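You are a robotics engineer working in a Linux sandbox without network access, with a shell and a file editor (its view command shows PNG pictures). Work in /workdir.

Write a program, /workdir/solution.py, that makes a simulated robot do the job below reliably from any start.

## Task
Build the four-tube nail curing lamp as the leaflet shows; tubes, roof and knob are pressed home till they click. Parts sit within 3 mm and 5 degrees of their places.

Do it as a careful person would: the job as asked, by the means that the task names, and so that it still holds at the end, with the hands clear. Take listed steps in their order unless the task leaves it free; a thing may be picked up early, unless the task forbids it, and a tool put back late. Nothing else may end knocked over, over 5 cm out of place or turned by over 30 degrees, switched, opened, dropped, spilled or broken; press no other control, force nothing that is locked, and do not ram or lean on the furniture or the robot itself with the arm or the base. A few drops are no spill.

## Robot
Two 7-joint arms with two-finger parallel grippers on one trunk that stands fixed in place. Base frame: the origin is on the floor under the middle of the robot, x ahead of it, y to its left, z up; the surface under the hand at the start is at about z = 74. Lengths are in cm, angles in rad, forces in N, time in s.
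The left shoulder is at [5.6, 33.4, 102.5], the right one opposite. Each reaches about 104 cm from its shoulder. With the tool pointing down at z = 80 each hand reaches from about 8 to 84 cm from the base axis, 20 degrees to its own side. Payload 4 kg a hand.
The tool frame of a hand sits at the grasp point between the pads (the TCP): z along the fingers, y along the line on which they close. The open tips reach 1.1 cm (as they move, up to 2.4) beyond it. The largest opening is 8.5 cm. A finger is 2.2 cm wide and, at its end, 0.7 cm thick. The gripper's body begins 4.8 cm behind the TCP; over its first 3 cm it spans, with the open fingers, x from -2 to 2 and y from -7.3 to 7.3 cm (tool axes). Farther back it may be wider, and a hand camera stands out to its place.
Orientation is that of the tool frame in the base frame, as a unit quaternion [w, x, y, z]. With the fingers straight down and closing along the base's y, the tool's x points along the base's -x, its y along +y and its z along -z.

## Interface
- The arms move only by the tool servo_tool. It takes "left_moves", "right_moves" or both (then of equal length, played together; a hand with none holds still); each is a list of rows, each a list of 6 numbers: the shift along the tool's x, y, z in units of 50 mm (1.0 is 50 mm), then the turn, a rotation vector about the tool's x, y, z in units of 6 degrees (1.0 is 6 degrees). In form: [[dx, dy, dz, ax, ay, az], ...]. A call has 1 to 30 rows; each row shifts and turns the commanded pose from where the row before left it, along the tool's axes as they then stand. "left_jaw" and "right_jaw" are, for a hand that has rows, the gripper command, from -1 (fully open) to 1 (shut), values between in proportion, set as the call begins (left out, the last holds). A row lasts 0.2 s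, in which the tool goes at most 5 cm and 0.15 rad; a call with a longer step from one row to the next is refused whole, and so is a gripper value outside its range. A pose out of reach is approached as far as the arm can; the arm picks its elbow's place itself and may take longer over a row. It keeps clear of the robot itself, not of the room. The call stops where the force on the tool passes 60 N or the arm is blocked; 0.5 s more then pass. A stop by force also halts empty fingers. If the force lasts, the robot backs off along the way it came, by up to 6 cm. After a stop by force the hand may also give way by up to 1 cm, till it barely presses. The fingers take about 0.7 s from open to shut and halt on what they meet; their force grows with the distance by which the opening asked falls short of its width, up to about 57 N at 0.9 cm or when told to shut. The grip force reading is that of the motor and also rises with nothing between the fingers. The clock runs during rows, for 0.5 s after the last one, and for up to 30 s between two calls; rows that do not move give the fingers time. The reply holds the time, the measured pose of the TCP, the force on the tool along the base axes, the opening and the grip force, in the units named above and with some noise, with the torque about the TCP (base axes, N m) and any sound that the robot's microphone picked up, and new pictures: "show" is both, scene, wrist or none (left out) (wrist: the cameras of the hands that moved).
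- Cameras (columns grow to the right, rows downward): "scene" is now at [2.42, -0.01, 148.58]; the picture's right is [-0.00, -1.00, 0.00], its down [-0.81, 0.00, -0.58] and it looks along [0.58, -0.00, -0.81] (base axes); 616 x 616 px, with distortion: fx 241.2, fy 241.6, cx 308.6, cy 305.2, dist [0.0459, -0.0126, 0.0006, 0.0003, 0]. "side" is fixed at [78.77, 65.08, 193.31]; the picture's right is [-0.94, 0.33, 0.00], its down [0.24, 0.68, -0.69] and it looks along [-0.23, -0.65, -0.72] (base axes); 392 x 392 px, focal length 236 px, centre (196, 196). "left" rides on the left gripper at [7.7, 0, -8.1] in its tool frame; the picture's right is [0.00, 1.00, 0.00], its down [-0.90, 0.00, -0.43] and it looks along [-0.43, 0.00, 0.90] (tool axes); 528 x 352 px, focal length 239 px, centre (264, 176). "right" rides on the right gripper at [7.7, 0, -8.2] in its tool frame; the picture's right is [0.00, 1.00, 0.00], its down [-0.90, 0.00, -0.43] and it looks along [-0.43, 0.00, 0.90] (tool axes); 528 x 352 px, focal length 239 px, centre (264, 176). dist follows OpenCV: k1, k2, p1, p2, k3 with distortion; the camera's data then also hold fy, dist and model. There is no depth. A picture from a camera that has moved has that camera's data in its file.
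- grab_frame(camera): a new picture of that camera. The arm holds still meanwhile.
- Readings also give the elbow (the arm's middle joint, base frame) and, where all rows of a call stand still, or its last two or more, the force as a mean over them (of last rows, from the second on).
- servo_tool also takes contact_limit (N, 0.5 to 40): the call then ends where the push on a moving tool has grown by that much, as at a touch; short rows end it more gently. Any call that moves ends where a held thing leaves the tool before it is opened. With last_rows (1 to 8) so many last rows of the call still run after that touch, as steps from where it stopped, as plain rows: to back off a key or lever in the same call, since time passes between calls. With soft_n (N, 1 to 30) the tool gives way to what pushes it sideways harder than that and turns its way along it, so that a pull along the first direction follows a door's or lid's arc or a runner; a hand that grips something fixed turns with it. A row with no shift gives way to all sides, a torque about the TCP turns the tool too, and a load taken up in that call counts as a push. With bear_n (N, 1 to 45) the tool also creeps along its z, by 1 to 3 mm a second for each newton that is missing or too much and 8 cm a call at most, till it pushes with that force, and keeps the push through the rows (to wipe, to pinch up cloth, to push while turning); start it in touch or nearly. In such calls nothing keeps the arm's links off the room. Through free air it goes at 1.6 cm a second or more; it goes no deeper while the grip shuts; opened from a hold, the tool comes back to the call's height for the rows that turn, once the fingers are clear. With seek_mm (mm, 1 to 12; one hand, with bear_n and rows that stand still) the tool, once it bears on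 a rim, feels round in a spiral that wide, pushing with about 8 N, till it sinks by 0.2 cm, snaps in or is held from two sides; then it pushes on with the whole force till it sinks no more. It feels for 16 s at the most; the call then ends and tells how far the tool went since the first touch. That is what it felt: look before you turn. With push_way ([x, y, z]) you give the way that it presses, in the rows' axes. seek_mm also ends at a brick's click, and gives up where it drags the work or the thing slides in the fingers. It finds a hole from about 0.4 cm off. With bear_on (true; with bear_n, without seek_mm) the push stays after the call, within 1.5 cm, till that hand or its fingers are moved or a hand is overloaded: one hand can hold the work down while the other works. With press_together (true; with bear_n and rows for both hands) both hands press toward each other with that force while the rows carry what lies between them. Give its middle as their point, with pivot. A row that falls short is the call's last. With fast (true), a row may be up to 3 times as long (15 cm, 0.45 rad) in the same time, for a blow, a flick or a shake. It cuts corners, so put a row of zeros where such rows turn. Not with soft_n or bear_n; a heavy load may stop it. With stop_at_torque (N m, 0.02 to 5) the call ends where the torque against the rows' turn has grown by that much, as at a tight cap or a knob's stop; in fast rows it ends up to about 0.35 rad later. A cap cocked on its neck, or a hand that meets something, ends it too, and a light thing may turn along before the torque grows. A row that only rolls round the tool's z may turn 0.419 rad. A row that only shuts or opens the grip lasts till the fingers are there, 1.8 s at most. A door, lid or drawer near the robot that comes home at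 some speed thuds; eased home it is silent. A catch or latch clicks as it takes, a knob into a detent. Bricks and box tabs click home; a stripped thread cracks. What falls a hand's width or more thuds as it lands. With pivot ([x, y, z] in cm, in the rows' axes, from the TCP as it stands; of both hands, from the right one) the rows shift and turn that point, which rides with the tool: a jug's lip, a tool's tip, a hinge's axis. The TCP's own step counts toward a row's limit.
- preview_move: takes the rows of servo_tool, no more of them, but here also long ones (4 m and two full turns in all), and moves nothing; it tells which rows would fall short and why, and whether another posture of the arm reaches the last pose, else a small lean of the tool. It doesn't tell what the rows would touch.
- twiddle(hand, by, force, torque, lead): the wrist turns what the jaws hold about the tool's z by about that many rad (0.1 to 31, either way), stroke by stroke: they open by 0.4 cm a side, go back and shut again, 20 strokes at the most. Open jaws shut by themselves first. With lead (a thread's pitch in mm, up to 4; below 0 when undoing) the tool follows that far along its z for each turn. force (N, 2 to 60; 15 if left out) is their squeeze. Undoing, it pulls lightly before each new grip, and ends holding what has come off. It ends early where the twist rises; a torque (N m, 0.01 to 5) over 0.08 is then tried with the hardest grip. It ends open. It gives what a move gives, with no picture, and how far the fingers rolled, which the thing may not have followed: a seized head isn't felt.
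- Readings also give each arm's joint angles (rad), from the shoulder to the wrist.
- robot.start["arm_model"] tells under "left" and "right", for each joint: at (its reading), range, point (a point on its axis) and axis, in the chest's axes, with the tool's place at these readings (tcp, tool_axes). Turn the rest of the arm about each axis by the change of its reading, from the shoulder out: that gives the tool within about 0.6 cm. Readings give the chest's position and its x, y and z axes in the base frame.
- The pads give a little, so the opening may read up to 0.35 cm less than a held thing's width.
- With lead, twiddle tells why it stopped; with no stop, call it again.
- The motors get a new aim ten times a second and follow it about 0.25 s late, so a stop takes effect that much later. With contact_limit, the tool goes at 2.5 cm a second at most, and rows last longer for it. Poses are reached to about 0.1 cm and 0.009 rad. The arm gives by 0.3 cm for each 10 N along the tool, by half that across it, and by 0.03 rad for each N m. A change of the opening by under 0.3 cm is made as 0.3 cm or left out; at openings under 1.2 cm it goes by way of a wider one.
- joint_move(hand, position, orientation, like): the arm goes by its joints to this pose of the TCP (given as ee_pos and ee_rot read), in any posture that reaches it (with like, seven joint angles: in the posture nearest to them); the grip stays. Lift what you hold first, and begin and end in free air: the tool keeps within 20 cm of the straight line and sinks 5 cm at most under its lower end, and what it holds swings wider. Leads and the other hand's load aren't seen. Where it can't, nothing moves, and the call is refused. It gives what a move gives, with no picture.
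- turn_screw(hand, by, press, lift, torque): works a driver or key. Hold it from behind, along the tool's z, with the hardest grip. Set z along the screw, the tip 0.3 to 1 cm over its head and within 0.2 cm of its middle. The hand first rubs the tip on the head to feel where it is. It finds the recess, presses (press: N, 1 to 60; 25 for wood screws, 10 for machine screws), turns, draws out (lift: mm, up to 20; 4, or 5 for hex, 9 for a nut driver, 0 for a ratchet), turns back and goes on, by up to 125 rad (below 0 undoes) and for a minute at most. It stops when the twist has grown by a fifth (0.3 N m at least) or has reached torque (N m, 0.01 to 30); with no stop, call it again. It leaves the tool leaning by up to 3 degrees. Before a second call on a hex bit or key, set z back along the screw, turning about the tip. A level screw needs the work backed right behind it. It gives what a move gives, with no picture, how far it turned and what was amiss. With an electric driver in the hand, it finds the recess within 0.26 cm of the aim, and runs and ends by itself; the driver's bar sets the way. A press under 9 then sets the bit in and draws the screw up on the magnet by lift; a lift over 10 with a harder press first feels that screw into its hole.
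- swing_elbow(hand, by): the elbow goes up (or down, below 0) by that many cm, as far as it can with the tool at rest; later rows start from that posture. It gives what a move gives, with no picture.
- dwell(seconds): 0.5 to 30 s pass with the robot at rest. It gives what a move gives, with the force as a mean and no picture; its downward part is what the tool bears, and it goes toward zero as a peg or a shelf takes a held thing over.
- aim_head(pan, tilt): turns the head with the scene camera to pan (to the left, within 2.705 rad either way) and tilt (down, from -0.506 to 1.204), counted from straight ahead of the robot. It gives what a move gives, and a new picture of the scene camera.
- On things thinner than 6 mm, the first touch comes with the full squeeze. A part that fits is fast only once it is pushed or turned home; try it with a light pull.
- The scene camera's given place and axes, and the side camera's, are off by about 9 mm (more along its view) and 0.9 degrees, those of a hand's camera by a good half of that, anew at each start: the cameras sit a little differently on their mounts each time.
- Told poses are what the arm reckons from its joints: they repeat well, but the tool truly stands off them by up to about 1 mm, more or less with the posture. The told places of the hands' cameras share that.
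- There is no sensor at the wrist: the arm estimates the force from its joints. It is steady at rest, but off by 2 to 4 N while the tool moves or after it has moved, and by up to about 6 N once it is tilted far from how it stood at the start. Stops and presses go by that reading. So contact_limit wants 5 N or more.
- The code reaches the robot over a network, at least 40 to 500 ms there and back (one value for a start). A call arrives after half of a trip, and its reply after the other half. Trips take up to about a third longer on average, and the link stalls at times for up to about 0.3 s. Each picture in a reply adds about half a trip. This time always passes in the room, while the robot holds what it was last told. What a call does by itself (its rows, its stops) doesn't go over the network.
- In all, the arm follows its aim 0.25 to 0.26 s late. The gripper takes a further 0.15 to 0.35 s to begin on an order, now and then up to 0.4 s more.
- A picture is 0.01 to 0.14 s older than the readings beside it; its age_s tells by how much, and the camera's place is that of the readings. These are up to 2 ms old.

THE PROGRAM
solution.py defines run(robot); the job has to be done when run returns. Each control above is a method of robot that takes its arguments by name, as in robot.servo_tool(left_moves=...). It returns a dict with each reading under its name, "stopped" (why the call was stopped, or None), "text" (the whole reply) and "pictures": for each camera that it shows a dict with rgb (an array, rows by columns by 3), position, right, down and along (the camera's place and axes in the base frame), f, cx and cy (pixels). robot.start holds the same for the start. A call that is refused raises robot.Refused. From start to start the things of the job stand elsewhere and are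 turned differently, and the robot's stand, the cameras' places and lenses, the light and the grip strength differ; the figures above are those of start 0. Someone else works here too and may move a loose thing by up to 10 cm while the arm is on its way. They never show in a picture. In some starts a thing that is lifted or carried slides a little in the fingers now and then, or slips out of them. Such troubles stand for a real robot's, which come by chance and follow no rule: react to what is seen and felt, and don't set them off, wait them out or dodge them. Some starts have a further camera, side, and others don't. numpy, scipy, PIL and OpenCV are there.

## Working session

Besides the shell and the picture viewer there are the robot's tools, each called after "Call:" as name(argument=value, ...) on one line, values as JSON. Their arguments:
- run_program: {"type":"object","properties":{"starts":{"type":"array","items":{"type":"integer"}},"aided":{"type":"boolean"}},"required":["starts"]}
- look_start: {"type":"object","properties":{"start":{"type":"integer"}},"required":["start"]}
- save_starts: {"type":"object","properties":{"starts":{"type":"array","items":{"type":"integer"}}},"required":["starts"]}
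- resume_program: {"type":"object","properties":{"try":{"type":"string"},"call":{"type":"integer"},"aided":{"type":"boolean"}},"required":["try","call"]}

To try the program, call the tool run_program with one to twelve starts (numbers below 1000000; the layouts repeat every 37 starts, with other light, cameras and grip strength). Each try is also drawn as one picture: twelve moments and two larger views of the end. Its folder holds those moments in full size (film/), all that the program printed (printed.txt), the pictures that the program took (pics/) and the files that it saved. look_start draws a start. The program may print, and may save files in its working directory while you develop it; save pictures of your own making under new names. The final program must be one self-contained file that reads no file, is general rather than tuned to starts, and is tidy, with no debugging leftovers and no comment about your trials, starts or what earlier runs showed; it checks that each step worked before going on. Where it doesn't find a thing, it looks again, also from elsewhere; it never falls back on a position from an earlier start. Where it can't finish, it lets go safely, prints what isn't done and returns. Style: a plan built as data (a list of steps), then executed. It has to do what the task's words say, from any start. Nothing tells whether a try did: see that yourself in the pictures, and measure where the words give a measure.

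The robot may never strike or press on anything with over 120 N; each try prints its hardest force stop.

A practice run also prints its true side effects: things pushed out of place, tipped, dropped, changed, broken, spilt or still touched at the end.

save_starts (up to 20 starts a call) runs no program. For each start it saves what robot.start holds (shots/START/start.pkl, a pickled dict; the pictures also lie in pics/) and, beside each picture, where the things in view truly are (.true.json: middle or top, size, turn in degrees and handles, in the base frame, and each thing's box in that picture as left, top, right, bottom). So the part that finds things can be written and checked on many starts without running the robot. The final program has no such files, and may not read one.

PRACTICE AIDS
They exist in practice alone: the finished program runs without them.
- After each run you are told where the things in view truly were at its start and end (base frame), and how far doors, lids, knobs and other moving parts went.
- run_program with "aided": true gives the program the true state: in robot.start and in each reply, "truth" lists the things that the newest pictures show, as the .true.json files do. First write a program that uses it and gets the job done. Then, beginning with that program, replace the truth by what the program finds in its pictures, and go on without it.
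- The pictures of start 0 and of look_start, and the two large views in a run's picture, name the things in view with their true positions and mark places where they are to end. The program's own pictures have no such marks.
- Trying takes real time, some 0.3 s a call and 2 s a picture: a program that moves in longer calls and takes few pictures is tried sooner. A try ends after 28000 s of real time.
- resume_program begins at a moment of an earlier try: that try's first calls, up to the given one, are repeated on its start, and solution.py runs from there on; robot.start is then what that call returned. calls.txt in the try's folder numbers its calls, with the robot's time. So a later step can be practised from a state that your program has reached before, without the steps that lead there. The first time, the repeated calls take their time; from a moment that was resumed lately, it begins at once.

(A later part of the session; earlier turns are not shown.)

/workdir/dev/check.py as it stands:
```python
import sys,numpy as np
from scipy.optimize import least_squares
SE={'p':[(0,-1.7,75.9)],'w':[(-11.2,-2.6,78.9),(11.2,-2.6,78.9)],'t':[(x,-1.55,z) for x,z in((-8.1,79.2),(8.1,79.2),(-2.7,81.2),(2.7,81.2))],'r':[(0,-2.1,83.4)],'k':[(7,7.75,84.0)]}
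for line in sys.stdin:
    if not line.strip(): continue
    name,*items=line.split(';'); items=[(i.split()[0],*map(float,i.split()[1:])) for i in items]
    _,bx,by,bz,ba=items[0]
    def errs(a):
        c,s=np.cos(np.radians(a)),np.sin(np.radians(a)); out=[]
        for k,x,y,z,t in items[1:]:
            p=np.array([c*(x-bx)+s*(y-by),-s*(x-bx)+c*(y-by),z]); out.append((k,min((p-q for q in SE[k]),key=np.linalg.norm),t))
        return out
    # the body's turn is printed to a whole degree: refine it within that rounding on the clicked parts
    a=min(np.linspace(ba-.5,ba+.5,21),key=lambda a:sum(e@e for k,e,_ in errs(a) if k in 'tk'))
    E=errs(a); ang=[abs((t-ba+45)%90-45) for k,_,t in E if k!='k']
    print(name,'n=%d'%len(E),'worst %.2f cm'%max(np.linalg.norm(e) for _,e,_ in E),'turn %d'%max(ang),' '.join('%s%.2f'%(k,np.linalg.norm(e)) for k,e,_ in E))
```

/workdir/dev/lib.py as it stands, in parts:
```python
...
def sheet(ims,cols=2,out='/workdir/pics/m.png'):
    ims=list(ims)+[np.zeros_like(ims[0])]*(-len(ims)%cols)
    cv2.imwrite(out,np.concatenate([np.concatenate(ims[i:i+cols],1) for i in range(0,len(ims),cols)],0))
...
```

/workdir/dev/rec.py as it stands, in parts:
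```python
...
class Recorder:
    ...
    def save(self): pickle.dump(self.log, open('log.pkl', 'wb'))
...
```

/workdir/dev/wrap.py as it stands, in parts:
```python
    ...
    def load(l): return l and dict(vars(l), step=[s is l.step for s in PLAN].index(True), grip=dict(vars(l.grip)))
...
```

View /tmp/sheet.png

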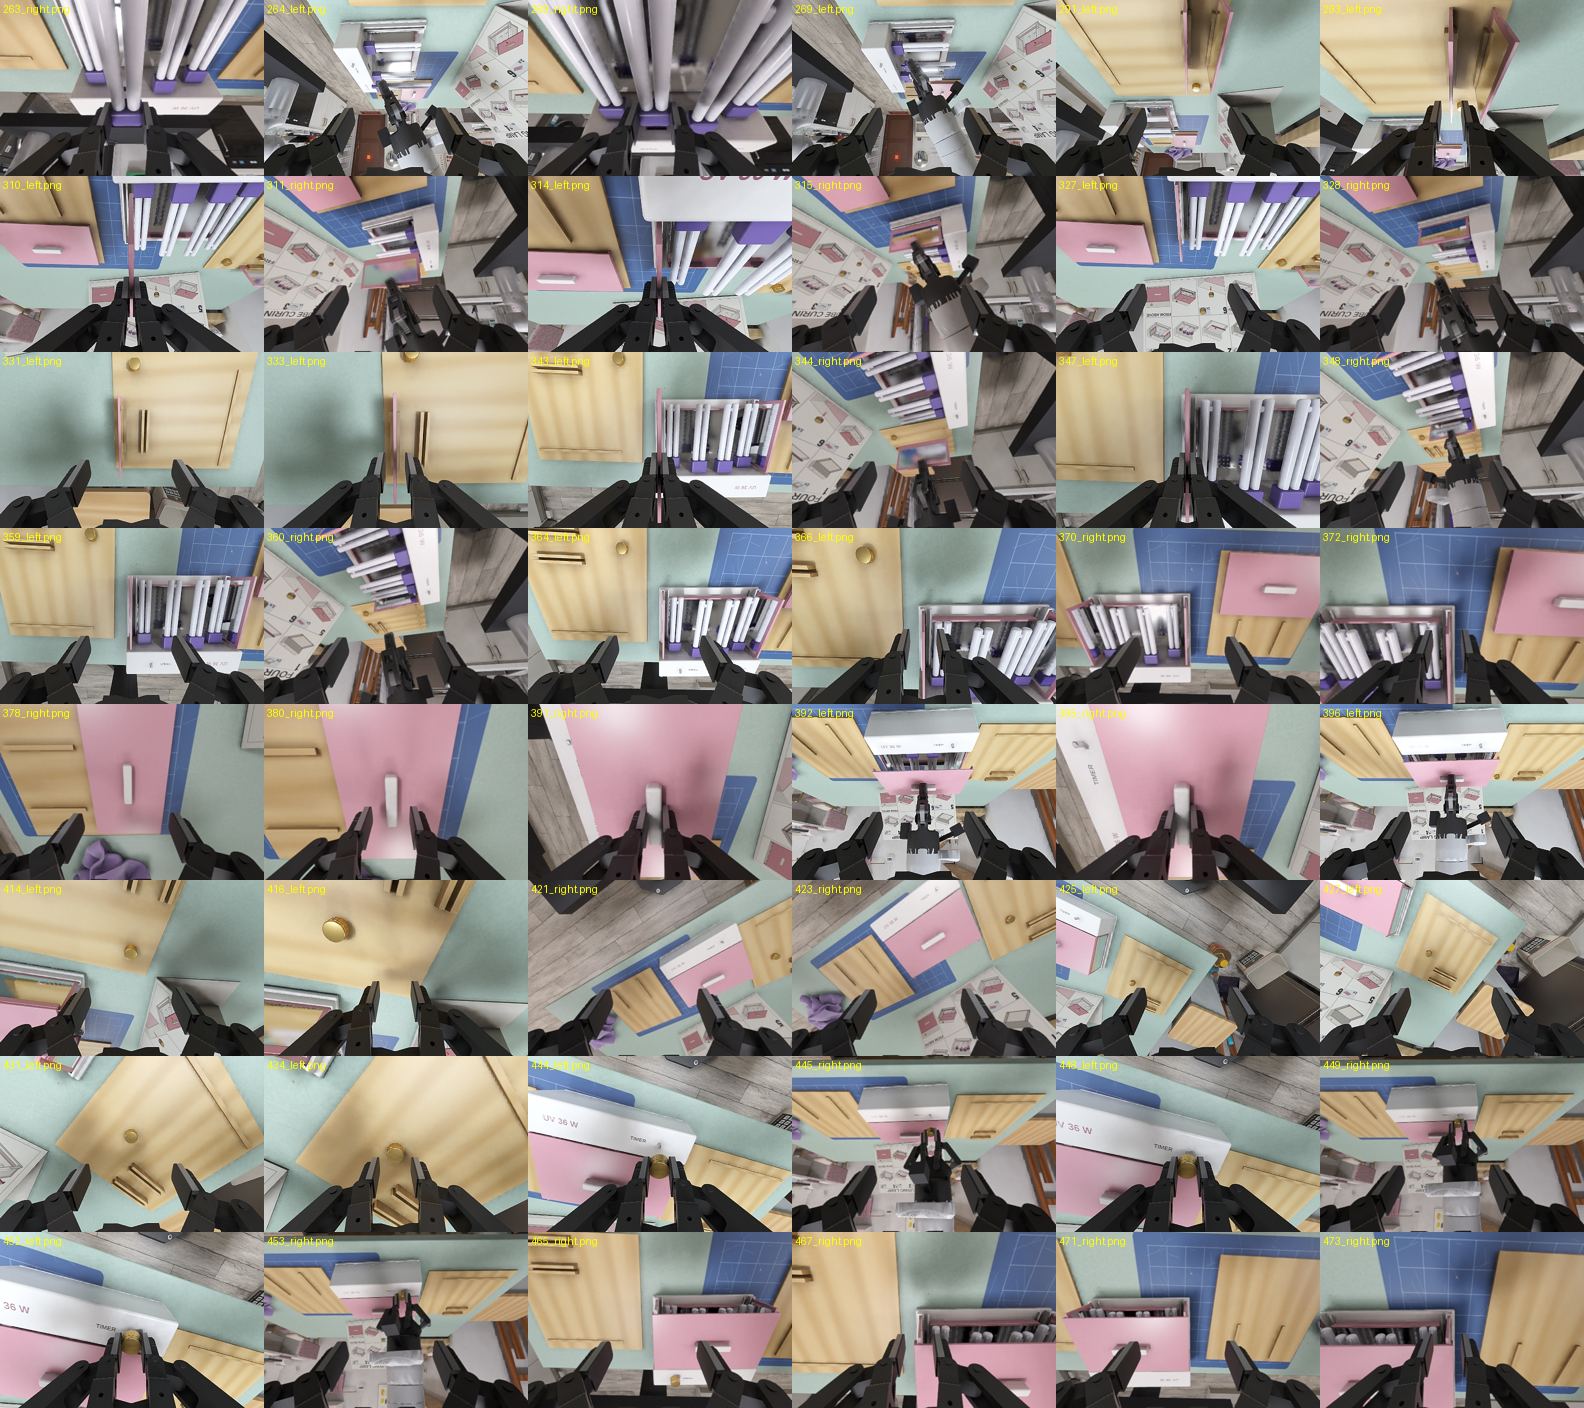

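Call:
run_program(starts=[1113,1116,1120,1123,1131,1134])

```text
start 1113: the program ran to its end; ended at 1150 s after 557 calls; force stops 0; side effects: none; picture: runs/054_start1113/film.png
truly, at the start (base frame, cm): tube lamp body middle [65.0, 2.0, 79.1], turned -90.0 degrees; mirror pan middle [54.9, -27.7, 76.2], turned -82.0 degrees; mirror side wall middle [75.8, 36.0, 78.6], turned -88.0 degrees; mirror side wall middle [80.8, 36.2, 78.6], turned -88.0 degrees; plug-in lamp tube middle [63.4, 41.7, 75.8], turned -88.0 degrees; plug-in lamp tube middle [63.5, 36.2, 75.8], turned -88.0 degrees; plug-in lamp tube middle [63.7, 30.7, 75.8], turned -88.0 degrees; plug-in lamp tube middle [63.9, 25.2, 75.8], turned -88.0 degrees; lamp roof middle [73.4, -27.1, 76.2], turned 89.0 degrees; timer knob middle [78.7, 22.6, 75.6], turned -88.0 degrees; lamp tube board middle [68.4, 31.3, 75.2], turned -88.0 degrees
truly, at the end (base frame, cm): tube lamp body middle [64.2, 1.4, 79.1], turned -91.0 degrees; mirror pan middle [62.4, 1.4, 75.9], turned -91.0 degrees; mirror side wall middle [61.7, 12.6, 78.9], turned 179.0 degrees; mirror side wall middle [61.3, -9.7, 78.9], turned 179.0 degrees; plug-in lamp tube middle [62.8, 9.5, 79.2], turned -91.0 degrees; plug-in lamp tube middle [62.4, -6.7, 79.2], turned -91.0 degrees; plug-in lamp tube middle [62.7, 4.1, 81.2], turned -91.0 degrees; plug-in lamp tube middle [62.5, -1.3, 81.2], turned -91.0 degrees; lamp roof middle [62.1, 1.4, 83.4], turned 89.0 degrees; timer knob middle [71.8, -5.8, 84.0], turned -105.0 degrees; purple towel middle [68.4, -56.7, 76.2], its own corners [[68.4, -49.2, 74.3], [56.9, -58.8, 74.9], [78.4, -63.3, 74.3], [65.9, -49.5, 79.7]], 29% lying open
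press on the roof: it slipped out of the fingers
press on the roof: it caught on a wall
press on the roof: it was put back
stand in the left wall: it sat beside its place
check the walls: a wall had tipped
press on the roof: it is not where it was seen
The lamp is built.

start 1116: the program ran to its end; ended at 773 s after 400 calls; force stops 0; side effects: none; picture: runs/054_start1116/film.png
truly, at the start (base frame, cm): tube lamp body middle [60.0, 2.0, 79.1], turned -90.0 degrees; mirror pan middle [50.8, -32.3, 76.2], turned 97.0 degrees; mirror side wall middle [71.0, 36.0, 78.6], turned -90.0 degrees; mirror side wall middle [76.0, 36.0, 78.6], turned -90.0 degrees; plug-in lamp tube middle [58.7, 42.0, 75.8], turned -90.0 degrees; plug-in lamp tube middle [58.7, 36.5, 75.8], turned -90.0 degrees; plug-in lamp tube middle [58.7, 31.0, 75.8], turned -90.0 degrees; plug-in lamp tube middle [58.7, 25.5, 75.8], turned -90.0 degrees; lamp roof middle [69.4, -27.4, 76.2], turned -90.0 degrees; timer knob middle [73.5, 22.5, 75.6], turned -90.0 degrees; lamp tube board middle [63.5, 31.5, 75.2], turned -90.0 degrees
truly, at the end (base frame, cm): tube lamp body middle [59.9, 1.6, 79.1], turned -92.0 degrees; mirror pan middle [58.2, 1.7, 75.9], turned -92.0 degrees; mirror side wall middle [57.7, 12.9, 78.9], turned 178.0 degrees; mirror side wall middle [56.8, -9.5, 78.9], turned 178.0 degrees; plug-in lamp tube middle [58.6, 9.8, 79.2], turned -92.0 degrees; plug-in lamp tube middle [58.0, -6.4, 79.2], turned -92.0 degrees; plug-in lamp tube middle [58.4, 4.4, 81.2], turned -92.0 degrees; plug-in lamp tube middle [58.2, -1.0, 81.2], turned -92.0 degrees; lamp roof middle [57.8, 1.7, 83.4], turned -92.0 degrees; timer knob middle [67.4,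 -5.6, 84.0], turned -107.0 degrees; purple towel middle [63.4, -56.7, 76.2], its own corners [[63.4, -49.2, 74.3], [51.9, -58.8, 74.9], [73.4, -63.3, 74.3], [60.9, -49.5, 79.7]], 29% lying open; lamp tube board middle [63.5, 31.5, 75.2], turned -90.0 degrees; lamp cover board middle [62.2, -27.5, 74.7], turned -90.0 degrees
The lamp is built.

start 1120: the program ran to its end; ended at 812 s after 398 calls; force stops 0; side effects: none; picture: runs/054_start1120/film.png
truly, at the start (base frame, cm): tube lamp body middle [60.0, -8.0, 79.1], turned -90.0 degrees; mirror pan middle [50.6, -37.3, 76.3], turned -115.0 degrees; mirror side wall middle [71.0, 26.0, 78.6], turned -90.0 degrees; mirror side wall middle [76.0, 26.0, 78.6], turned -90.0 degrees; plug-in lamp tube middle [58.7, 32.0, 75.8], turned -90.0 degrees; plug-in lamp tube middle [58.7, 26.5, 75.8], turned -90.0 degrees; plug-in lamp tube middle [58.7, 21.0, 75.8], turned -90.0 degrees; plug-in lamp tube middle [58.7, 15.5, 75.8], turned -90.0 degrees; lamp roof middle [69.8, -36.4, 76.2], turned -92.0 degrees; timer knob middle [73.5, 12.5, 75.6], turned -90.0 degrees; lamp tube board middle [63.5, 21.5, 75.2], turned -90.0 degrees; lamp cover board middle [62.6, -36.1, 74.7], turned -92.0 degrees
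truly, at the end (base frame, cm): tube lamp body middle [59.6, -8.2, 79.1], turned -91.0 degrees; mirror pan middle [57.9, -8.2, 75.9], turned -91.0 degrees; mirror side wall middle [57.0, 3.0, 78.9], turned 179.0 degrees; mirror side wall middle [56.8, -19.4, 78.9], turned -1.0 degrees; plug-in lamp tube middle [58.1, -0.1, 79.2], turned -91.0 degrees; plug-in lamp tube middle [57.9, -16.3, 79.2], turned -91.0 degrees; plug-in lamp tube middle [58.1, -5.5, 81.2], turned -91.0 degrees; plug-in lamp tube middle [58.0, -10.9, 81.2], turned -91.0 degrees; lamp roof middle [57.5, -8.2, 83.4], turned -91.0 degrees; lamp cover board middle [62.6, -36.1, 74.7], turned -92.0 degrees; purple towel middle [63.4, -66.7, 76.2], its own corners [[63.4, -59.2, 74.3], [51.9, -68.8, 74.9], [73.4, -73.3, 74.3], [60.9, -59.5, 79.7]], 29% lying open
The lamp is built.

start 1123: the program ran to its end; ended at 834 s after 411 calls; force stops 0; side effects: none; picture: runs/054_start1123/film.png
truly, at the start (base frame, cm): tube lamp body middle [60.0, -8.0, 79.1], turned -90.0 degrees; mirror pan middle [56.5, -37.7, 76.3], turned -92.0 degrees; mirror side wall middle [71.0, 26.0, 78.6], turned -90.0 degrees; mirror side wall middle [76.0, 26.0, 78.6], turned -90.0 degrees; plug-in lamp tube middle [58.7, 32.0, 75.8], turned -90.0 degrees; plug-in lamp tube middle [58.7, 26.5, 75.8], turned -90.0 degrees; plug-in lamp tube middle [58.7, 21.0, 75.8], turned -90.0 degrees; plug-in lamp tube middle [58.7, 15.5, 75.8], turned -90.0 degrees; lamp roof middle [71.1, -38.2, 76.2], turned -92.0 degrees; timer knob middle [73.5, 12.5, 75.6], turned -90.0 degrees; lamp tube board middle [63.5, 21.5, 75.2], turned -90.0 degrees; lamp cover board middle [63.9, -37.9, 74.7],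 turned -92.0 degrees
truly, at the end (base frame, cm): tube lamp body middle [60.0, -8.4, 79.1], turned -91.0 degrees; mirror pan middle [58.3, -8.3, 75.9], turned -91.0 degrees; mirror side wall middle [57.6, 2.9, 78.9], turned 179.0 degrees; mirror side wall middle [57.0, -19.5, 78.9], turned -1.0 degrees; plug-in lamp tube middle [58.6, -0.2, 79.2], turned -91.0 degrees; plug-in lamp tube middle [58.2, -16.4, 79.2], turned -91.0 degrees; plug-in lamp tube middle [58.4, -5.6, 81.2], turned -91.0 degrees; plug-in lamp tube middle [58.3, -11.0, 81.2], turned -91.0 degrees; lamp roof middle [57.9, -8.3, 83.4], turned -92.0 degrees; timer knob middle [67.6, -15.5, 84.0], turned -145.0 degrees; lamp cover board middle [63.9, -37.9, 74.7], turned -92.0 degrees; purple towel middle [63.4, -66.7, 76.2], its own corners [[63.4, -59.2, 74.3], [51.9, -68.8, 74.9], [73.4, -73.3, 74.3], [60.9, -59.5, 79.7]], 29% lying open
press on the timer knob: it is not where it was seen
The lamp is built.

start 1131: the program ran to its end; ended at 899 s after 394 calls; force stops 0; side effects: none; picture: runs/054_start1131/film.png
truly, at the start (base frame, cm): tube lamp body middle [55.0, 2.0, 79.1], turned -90.0 degrees; mirror pan middle [50.2, -27.9, 76.3], turned -84.0 degrees; mirror side wall middle [66.0, 36.0, 78.6], turned -90.0 degrees; mirror side wall middle [71.0, 36.0, 78.6], turned -90.0 degrees; plug-in lamp tube middle [53.7, 42.0, 75.8], turned -90.0 degrees; plug-in lamp tube middle [53.7, 36.5, 75.8], turned -90.0 degrees; plug-in lamp tube middle [53.7, 31.0, 75.8], turned -90.0 degrees; plug-in lamp tube middle [53.7, 25.5, 75.8], turned -90.0 degrees; lamp roof middle [64.7, -26.4, 76.2], turned -84.0 degrees; timer knob middle [68.5, 22.5, 75.6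], turned -90.0 degrees; lamp tube board middle [58.5, 31.5, 75.2], turned -90.0 degrees
truly, at the end (base frame, cm): tube lamp body middle [55.1, 1.8, 79.1], turned -91.0 degrees; mirror pan middle [53.3, 1.8, 75.9], turned -91.0 degrees; mirror side wall middle [52.7, 13.0, 78.9], turned 179.0 degrees; mirror side wall middle [52.1, -9.4, 78.9], turned 179.0 degrees; plug-in lamp tube middle [53.6, 9.9, 79.2], turned -91.0 degrees; plug-in lamp tube middle [53.3, -6.3, 79.2], turned -91.0 degrees; plug-in lamp tube middle [53.5, 4.5, 81.2], turned -91.0 degrees; plug-in lamp tube middle [53.4, -0.9, 81.2], turned -91.0 degrees; lamp roof middle [53.0, 1.8, 83.4], turned -91.0 degrees; timer knob middle [62.7, -5.4, 84.0], turned -106.0 degrees; purple towel middle [58.4, -56.7, 76.2], its own corners [[58.4, -49.2, 74.3], [46.9, -58.8, 74.9], [68.4, -63.3, 74.3], [55.9, -49.5, 79.7]], 29% lying open; lamp tube board middle [58.5, 31.5, 75.2], turned -90.0 degrees; lamp cover board middle [57.6, -27.1, 74.7], turned -84.0 degrees
The lamp is built.

start 1134: the program ran to its end; ended at 751 s after 391 calls; force stops 0; side effects: none; picture: runs/054_start1134/film.png
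truly, at the start (base frame, cm): tube lamp body middle [65.0, -8.0, 79.1], turned -90.0 degrees; mirror pan middle [58.0, -36.1, 76.3], turned -91.0 degrees; mirror side wall middle [76.0, 26.0, 78.6], turned -90.0 degrees; mirror side wall middle [81.0, 26.0, 78.6], turned -90.0 degrees; plug-in lamp tube middle [63.7, 32.0, 75.8], turned -90.0 degrees; plug-in lamp tube middle [63.7, 26.5, 75.8], turned -90.0 degrees; plug-in lamp tube middle [63.7, 21.0, 75.8], turned -90.0 degrees; plug-in lamp tube middle [63.7, 15.5, 75.8], turned -90.0 degrees; lamp roof middle [72.6, -36.2, 76.2], turned -91.0 degrees; timer knob middle [78.5, 12.5, 75.6], turned -90.0 degrees; lamp tube board middle [68.5, 21.5, 75.2], turned -90.0 degrees; lamp cover board middle [65.4, -36.2, 74.7], turned -91.0 degrees
truly, at the end (base frame, cm): tube lamp body middle [65.0, -8.6, 79.1], turned -92.0 degrees; mirror pan middle [63.2, -8.5, 75.9], turned -92.0 degrees; mirror side wall middle [62.7, 2.7, 78.9], turned 179.0 degrees; mirror side wall middle [62.1, -19.7, 78.9], turned -2.0 degrees; plug-in lamp tube middle [63.6, -0.4, 79.2], turned -92.0 degrees; plug-in lamp tube middle [63.2, -16.6, 79.2], turned -92.0 degrees; plug-in lamp tube middle [63.4, -5.8, 81.2], turned -92.0 degrees; plug-in lamp tube middle [63.3, -11.2, 81.2], turned -92.0 degrees; lamp roof middle [62.9, -8.5, 83.4], turned -92.0 degrees; timer knob middle [72.6, -15.8, 84.0], turned -105.0 degrees; lamp cover board middle [65.4, -36.2, 74.7], turned -91.0 degrees
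The lamp is built.
```

```bash
cd /workdir && python - <<'E'
import glob,json,os
from PIL import Image, ImageDraw
fs=sorted(glob.glob('runs/053_start1021/pics/*.png'))
print(len(fs))
sel=fs[-54:]
W,H=264,176
im=Image.new('RGB',(W*6,H*9))
for i,f in enumerate(sel):
    p=Image.open(f).convert('RGB').resize((W,H)); ImageDraw.Draw(p).text((3,3),os.path.basename(f),fill=(255,255,0))
    im.paste(p,(i%6*W,i//6*H))
im.save('/tmp/sheet.png')
E
```

```text
104
```

View /tmp/sheet.png

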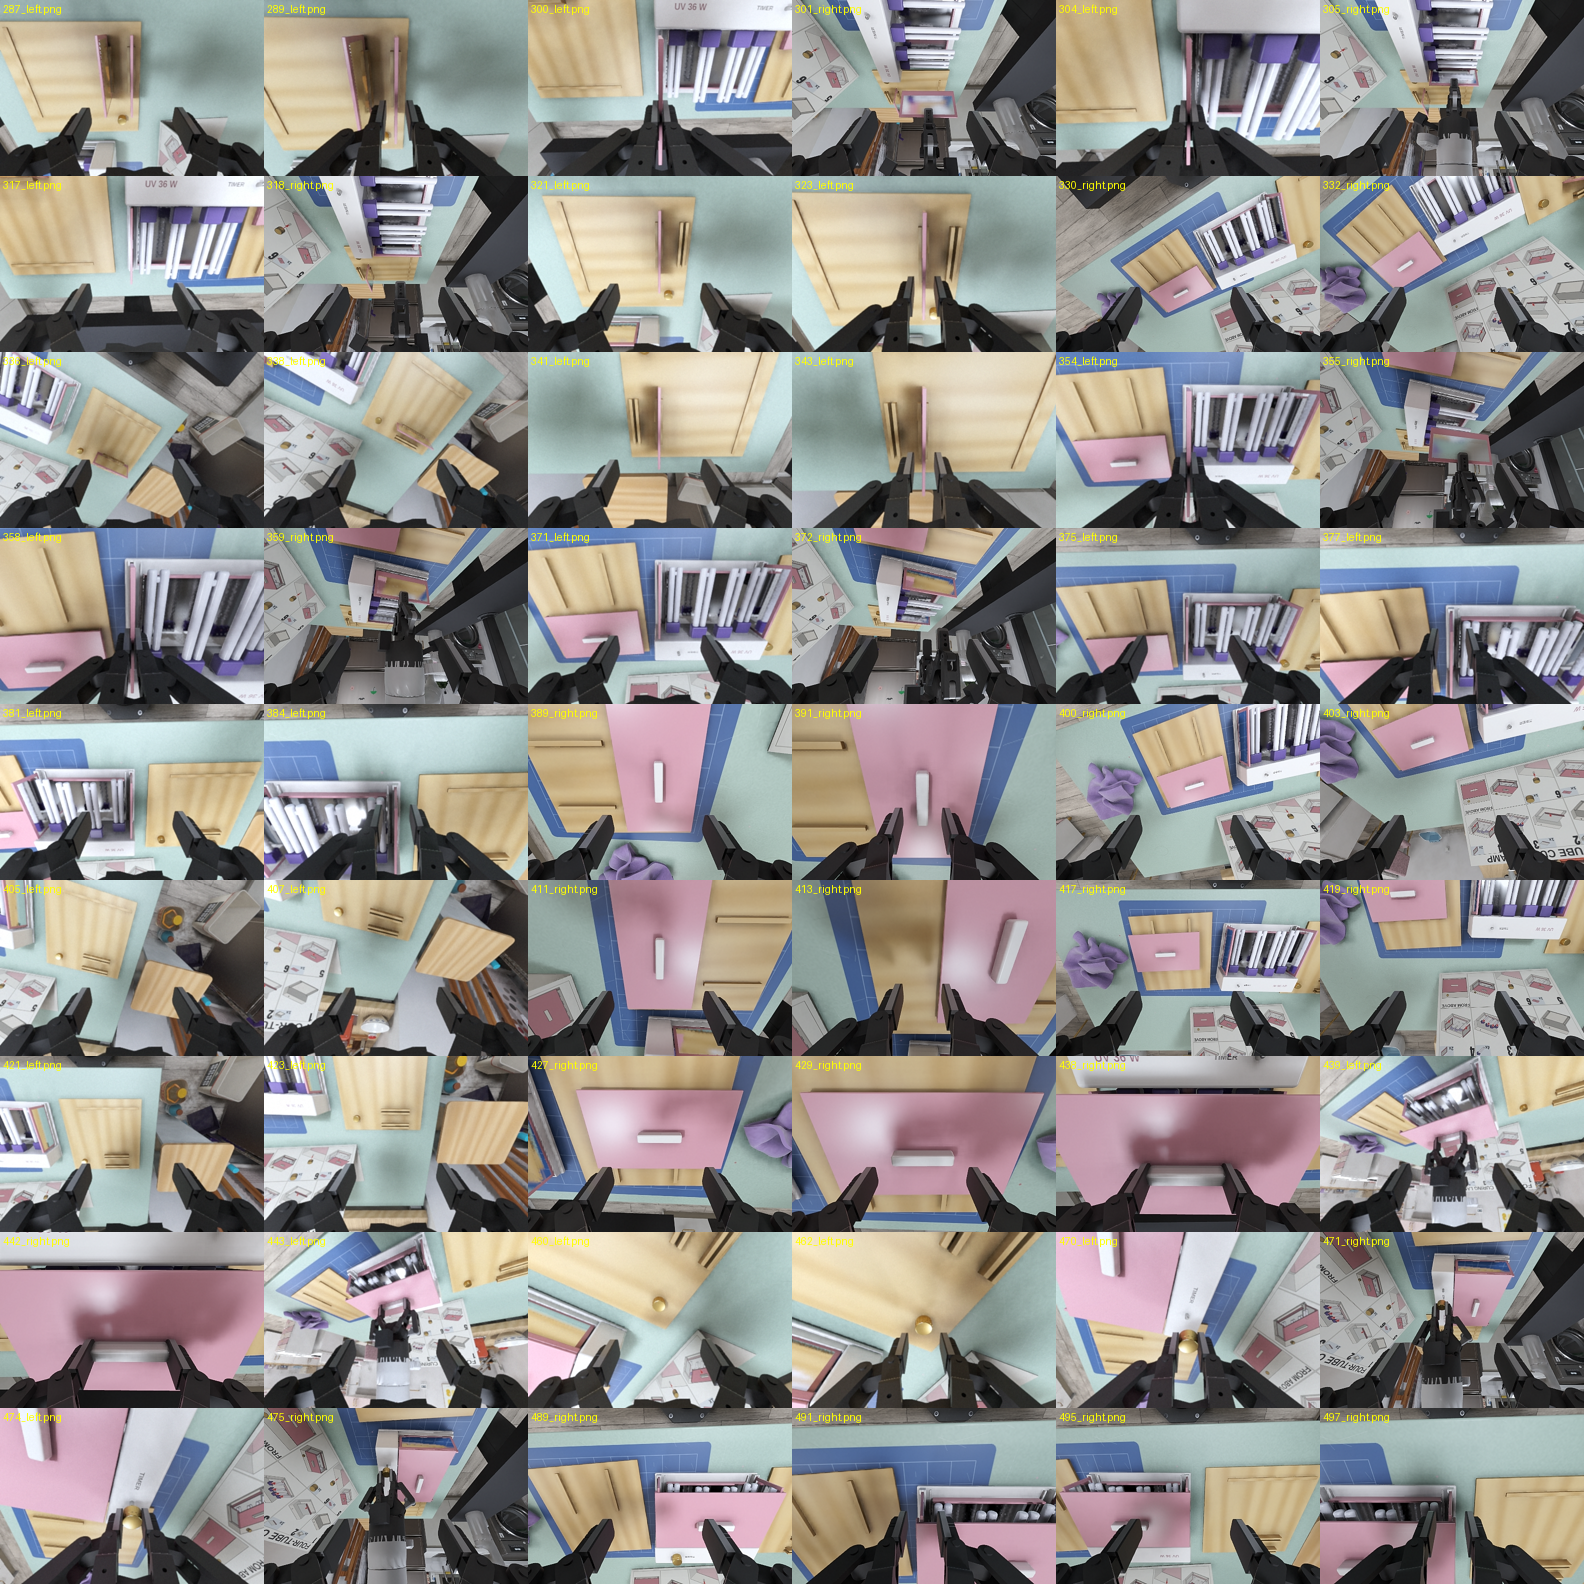

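```bash
cd /workdir && cmp solution.py dev/clean_053.py && python dev/check.py <<'E'
1113;b 64.2 1.4 79.1 -91;p 62.4 1.4 75.9 -91;w 61.7 12.6 78.9 179;w 61.3 -9.7 78.9 179;t 62.8 9.5 79.2 -91;t 62.4 -6.7 79.2 -91;t 62.7 4.1 81.2 -91;t 62.5 -1.3 81.2 -91;r 62.1 1.4 83.4 89;k 71.8 -5.8 84.0 0
1116;b 59.9 1.6 79.1 -92;p 58.2 1.7 75.9 -92;w 57.7 12.9 78.9 178;w 56.8 -9.5 78.9 178;t 58.6 9.8 79.2 -92;t 58.0 -6.4 79.2 -92;t 58.4 4.4 81.2 -92;t 58.2 -1.0 81.2 -92;r 57.8 1.7 83.4 -92;k 67.4 -5.6 84.0 0
1120;b 59.6 -8.2 79.1 -91;p 57.9 -8.2 75.9 -91;w 57.0 3.0 78.9 179;w 56.8 -19.4 78.9 -1;t 58.1 -0.1 79.2 -91;t 57.9 -16.3 79.2 -91;t 58.1 -5.5 81.2 -91;t 58.0 -10.9 81.2 -91;r 57.5 -8.2 83.4 -91
1123;b 60.0 -8.4 79.1 -91;p 58.3 -8.3 75.9 -91;w 57.6 2.9 78.9 179;w 57.0 -19.5 78.9 -1;t 58.6 -0.2 79.2 -91;t 58.2 -16.4 79.2 -91;t 58.4 -5.6 81.2 -91;t 58.3 -11.0 81.2 -91;r 57.9 -8.3 83.4 -92;k 67.6 -15.5 84.0 0
1131;b 55.1 1.8 79.1 -91;p 53.3 1.8 75.9 -91;w 52.7 13.0 78.9 179;w 52.1 -9.4 78.9 179;t 53.6 9.9 79.2 -91;t 53.3 -6.3 79.2 -91;t 53.5 4.5 81.2 -91;t 53.4 -0.9 81.2 -91;r 53.0 1.8 83.4 -91;k 62.7 -5.4 84.0 0
1134;b 65.0 -8.6 79.1 -92;p 63.2 -8.5 75.9 -92;w 62.7 2.7 78.9 179;w 62.1 -19.7 78.9 -2;t 63.6 -0.4 79.2 -92;t 63.2 -16.6 79.2 -92;t 63.4 -5.8 81.2 -92;t 63.3 -11.2 81.2 -92;r 62.9 -8.5 83.4 -92;k 72.6 -15.8 84.0 0
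E
python - <<'E'
import glob,os
from PIL import Image, ImageDraw
def sheet(run,n,cols,W,H,out):
    sel=sorted(glob.glob(f'runs/{run}/pics/*.png'))[-n:]
    im=Image.new('RGB',(W*cols,H*((n+cols-1)//cols)))
    for i,f in enumerate(sel):
        p=Image.open(f).convert('RGB').resize((W,H)); ImageDraw.Draw(p).text((3,3),os.path.basename(f),fill=(255,255,0))
        im.paste(p,(i%cols*W,i//cols*H))
    im.save(out)
sheet('054_start1120',6,3,528,352,'/tmp/s1120.png')
sheet('054_start1113',54,6,264,176,'/tmp/s1113.png')
E
```

```text
1113 n=9 worst 0.18 cm turn 0 p0.11 w0.18 w0.04 t0.06 t0.07 t0.04 t0.09 r0.05 k0.03
1116 n=9 worst 0.11 cm turn 0 p0.04 w0.02 w0.11 t0.06 t0.08 t0.07 t0.07 r0.03 k0.07
1120 n=8 worst 0.14 cm turn 0 p0.02 w0.14 w0.07 t0.05 t0.05 t0.03 t0.03 r0.03
1123 n=9 worst 0.15 cm turn 1 p0.06 w0.07 w0.15 t0.08 t0.09 t0.13 t0.11 r0.05 k0.07
1131 n=9 worst 0.18 cm turn 0 p0.11 w0.06 w0.18 t0.12 t0.09 t0.11 t0.10 r0.04 k0.05
1134 n=9 worst 0.14 cm turn 1 p0.11 w0.04 w0.03 t0.09 t0.07 t0.14 t0.10 r0.05 k0.04
```

View /tmp/s1120.png

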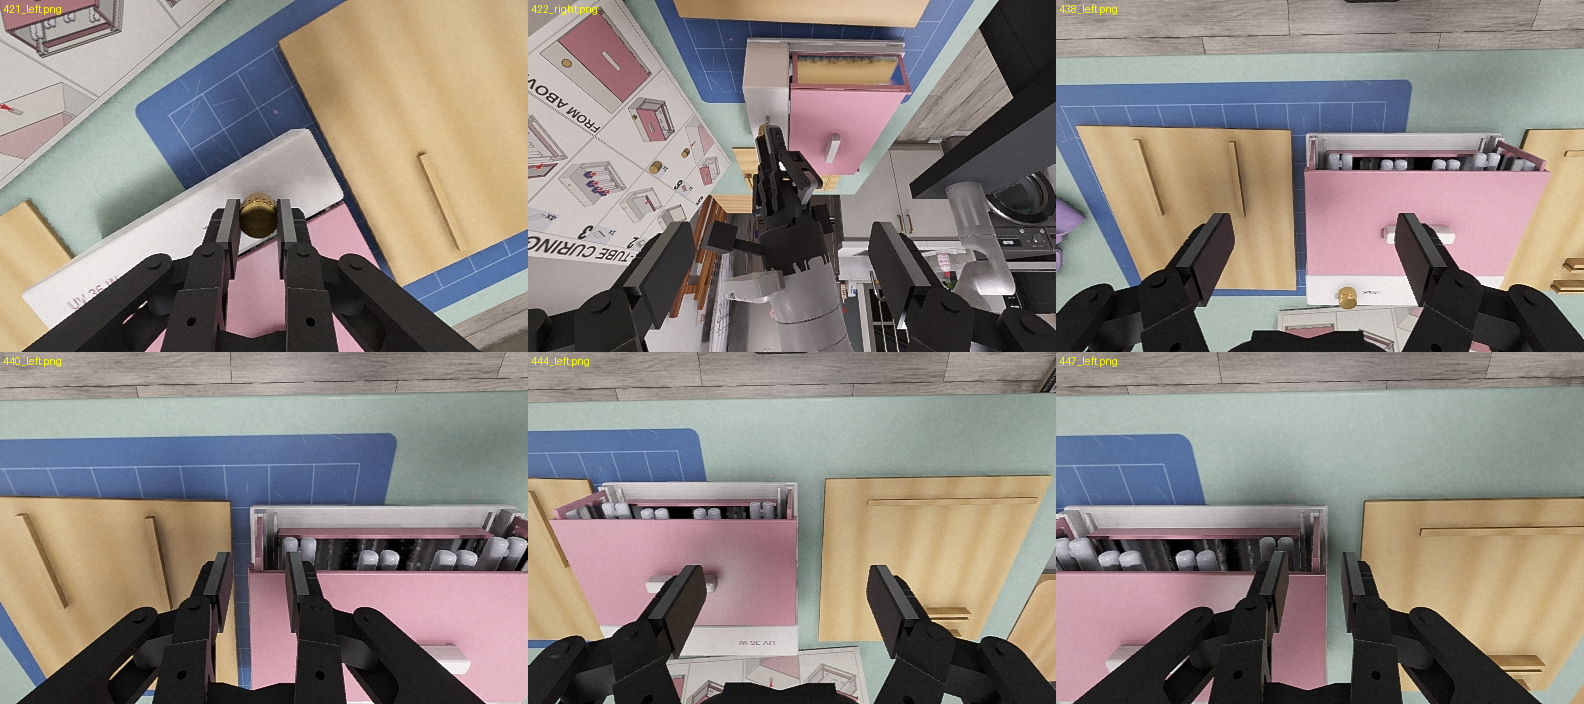

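View /tmp/s1113.png

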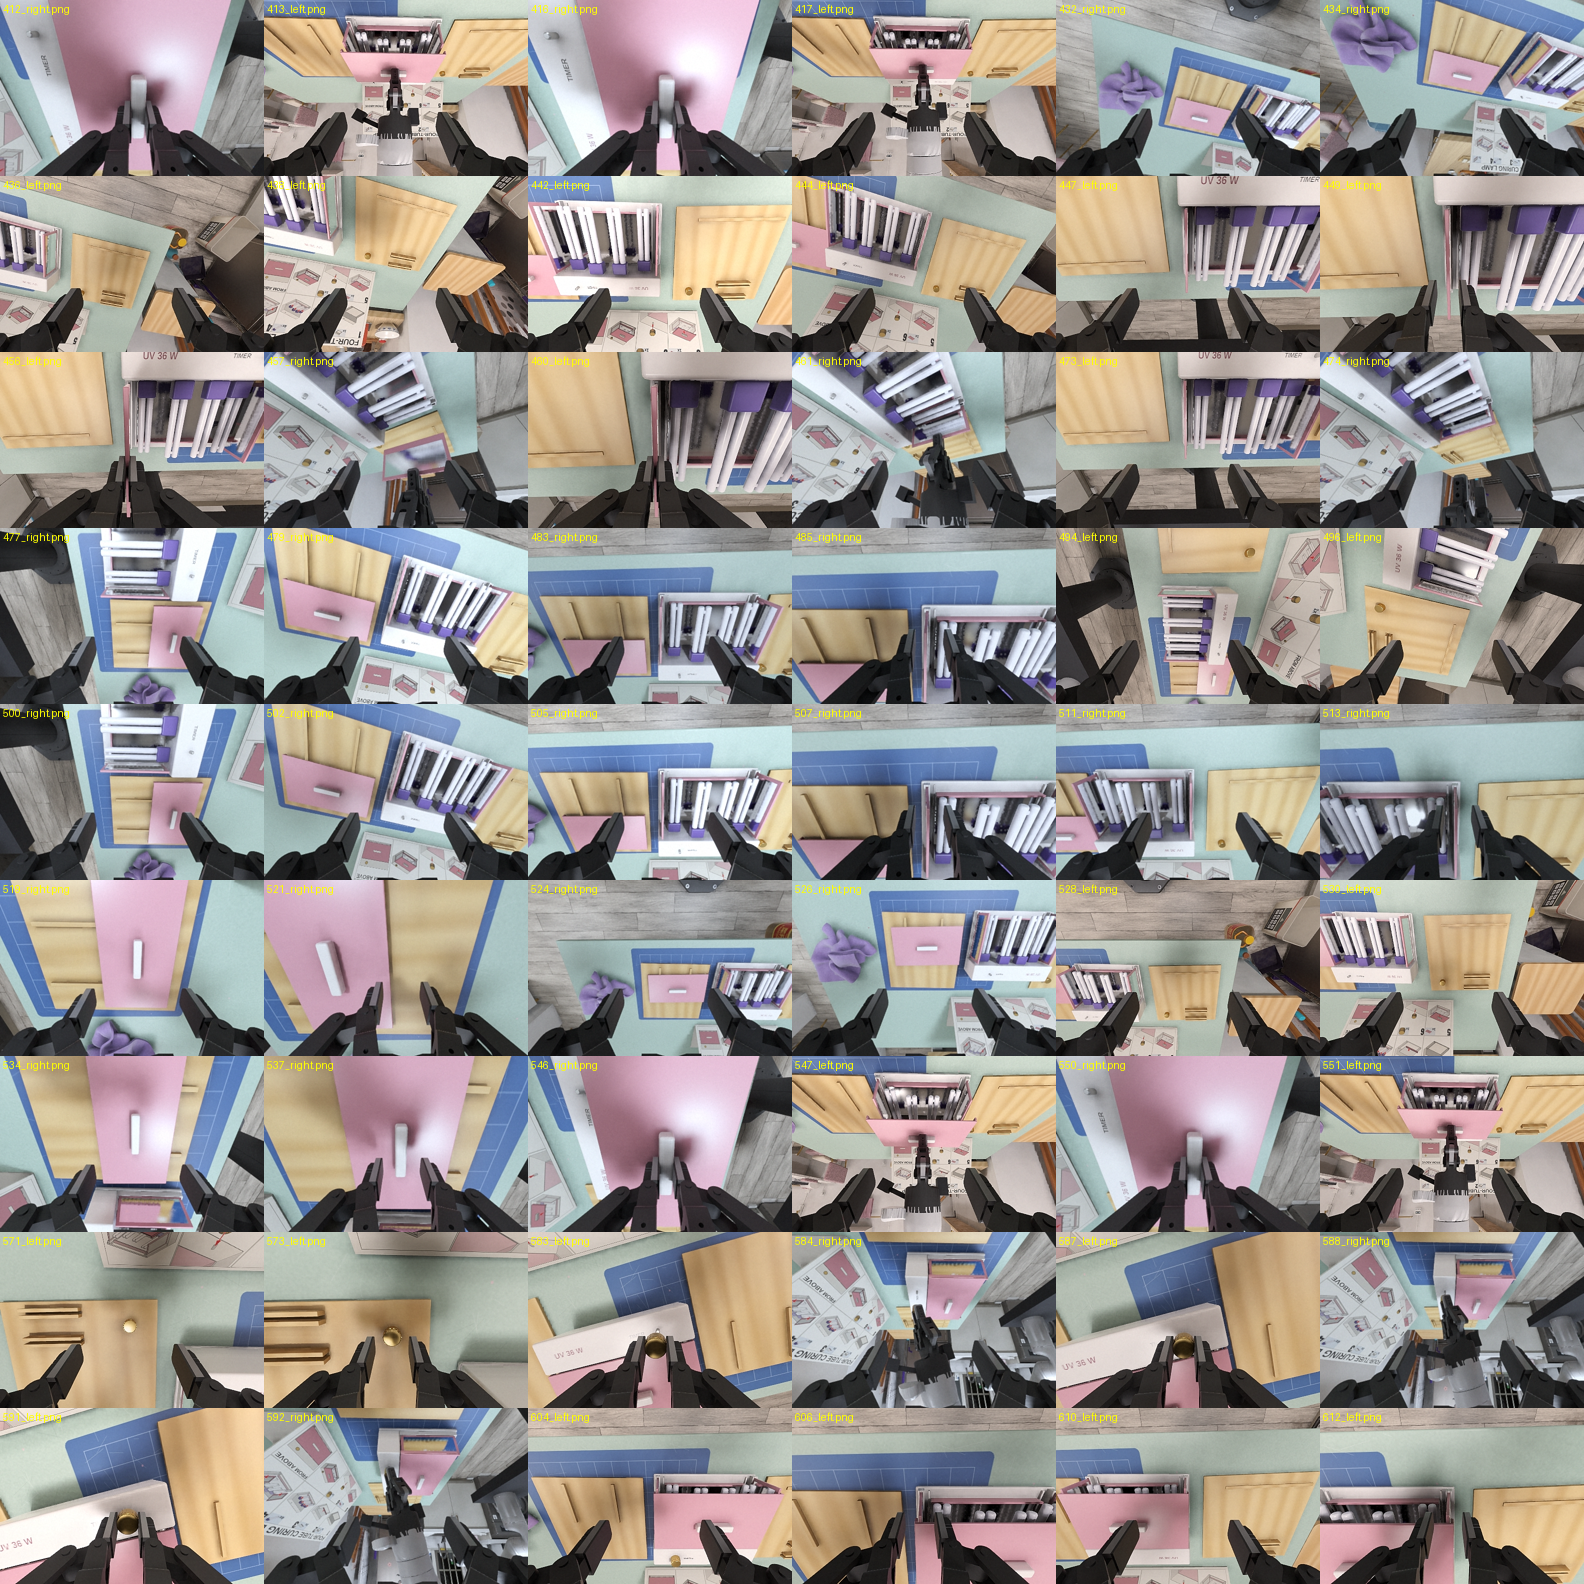

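```bash
cd /workdir && grep -n -i "click" solution.py | head -30; cat runs/054_start1120/pics/438_left.json; echo; python - <<'E'
import json,numpy as np
from PIL import Image, ImageDraw
def draw(f,body,pts,zoom=6,half=45):
    c=json.load(open(f+'.json')); im=Image.open(f+'.png').convert('RGB')
    a=np.radians(body[2]); R=np.array([[np.cos(a),-np.sin(a),0],[np.sin(a),np.cos(a),0],[0,0,1]])
    P=np.array(pts)@R.T+[body[0],body[1],0]-c['position']
    z=P@np.array(c['along']); u=c['cx']+c['f']*(P@np.array(c['right']))/z; v=c['cy']+c['f']*(P@np.array(c['down']))/z
    big=im.resize((im.width*zoom,im.height*zoom),Image.BICUBIC); d=ImageDraw.Draw(big)
    for x,y in zip(u*zoom,v*zoom): d.ellipse([x-2,y-2,x+2,y+2],fill=(255,0,0))
    x,y=u.mean()*zoom,v.mean()*zoom
    return big.crop((int(x-half*zoom),int(y-half*zoom),int(x+half*zoom),int(y+half*zoom))).resize((640,640))
t=np.linspace(0,2*np.pi,24,endpoint=False)
A=draw('runs/054_start1120/pics/438_left',(59.6,-8.2,-91),[(7+np.cos(s),7.75+np.sin(s),84.0) for s in t]+[(7,7.75,84.0)])
B=draw('runs/053_start1024/pics/364_left',(55.8,-12.9,92),[(x,-1.55+s,z) for x,z in((-8.1,79.2),(8.1,79.2),(-2.7,81.2),(2.7,81.2)) for s in np.linspace(-6,6,13)],4,130)
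o=Image.new('RGB',(1280,640)); o.paste(A,(0,0)); o.paste(B,(640,0)); o.save('/tmp/ov.png')
E
```

```text
4:measured against the lamp while it is held, put in by feel, and checked by its click or by sight.
252:    def clicked(self):
315:        if force > bearing and not self.clicked:
1563:    """Press harder and harder, until there is a click."""
1565:        if not hand.clicked:
1567:        if not hand.clicked:
1573:    """A part that did not click has to be in its place and to withstand a light pull, or it is drawn out again."""
1575:    if not hand.clicked:
1580:            raise Setback("it did not click")
1592:        if hand.clicked or shortfall(bench, hand)[1] > -0.75:
1613:    if shortfall(bench, hand)[2] > height and not hand.clicked:
1615:    return shortfall(bench, hand)[2] < height or hand.clicked
1662:        beside = np.linalg.norm(shortfall(bench, hand)[:2]) > 0.7 and not hand.clicked
1714:    """Check that a part that does not click sits in its place; one that sits beside it is taken out again."""
1760:    """The work of a step that takes a part, puts it in and checks it by its click or else by sight."""
1802:    """A tube's click jolts the pan forward: slide it back up to the housing."""
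{"position": [40.92, -18.51, 103.19], "right": [0.0121, 0.9999, -0.0024], "down": [0.9023, -0.0099, 0.431], "along": [0.431, -0.0074, -0.9023], "f": 238.6, "cx": 264.0, "cy": 176.0, "age_s": 0.074}
```

View /tmp/ov.png

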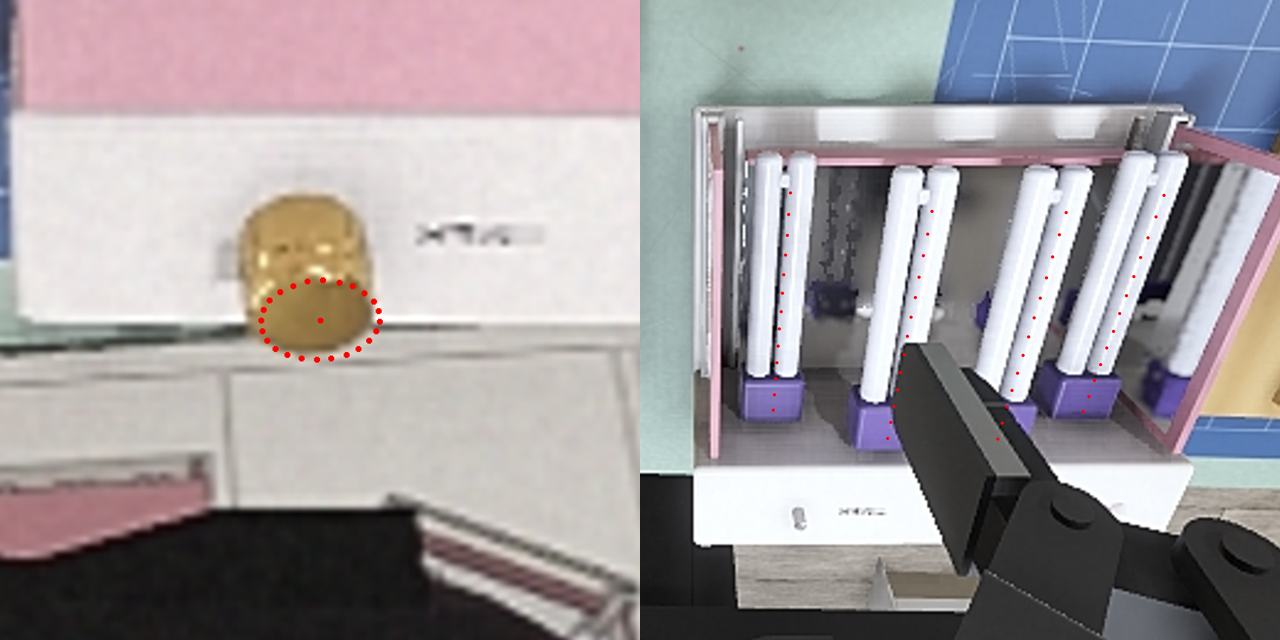

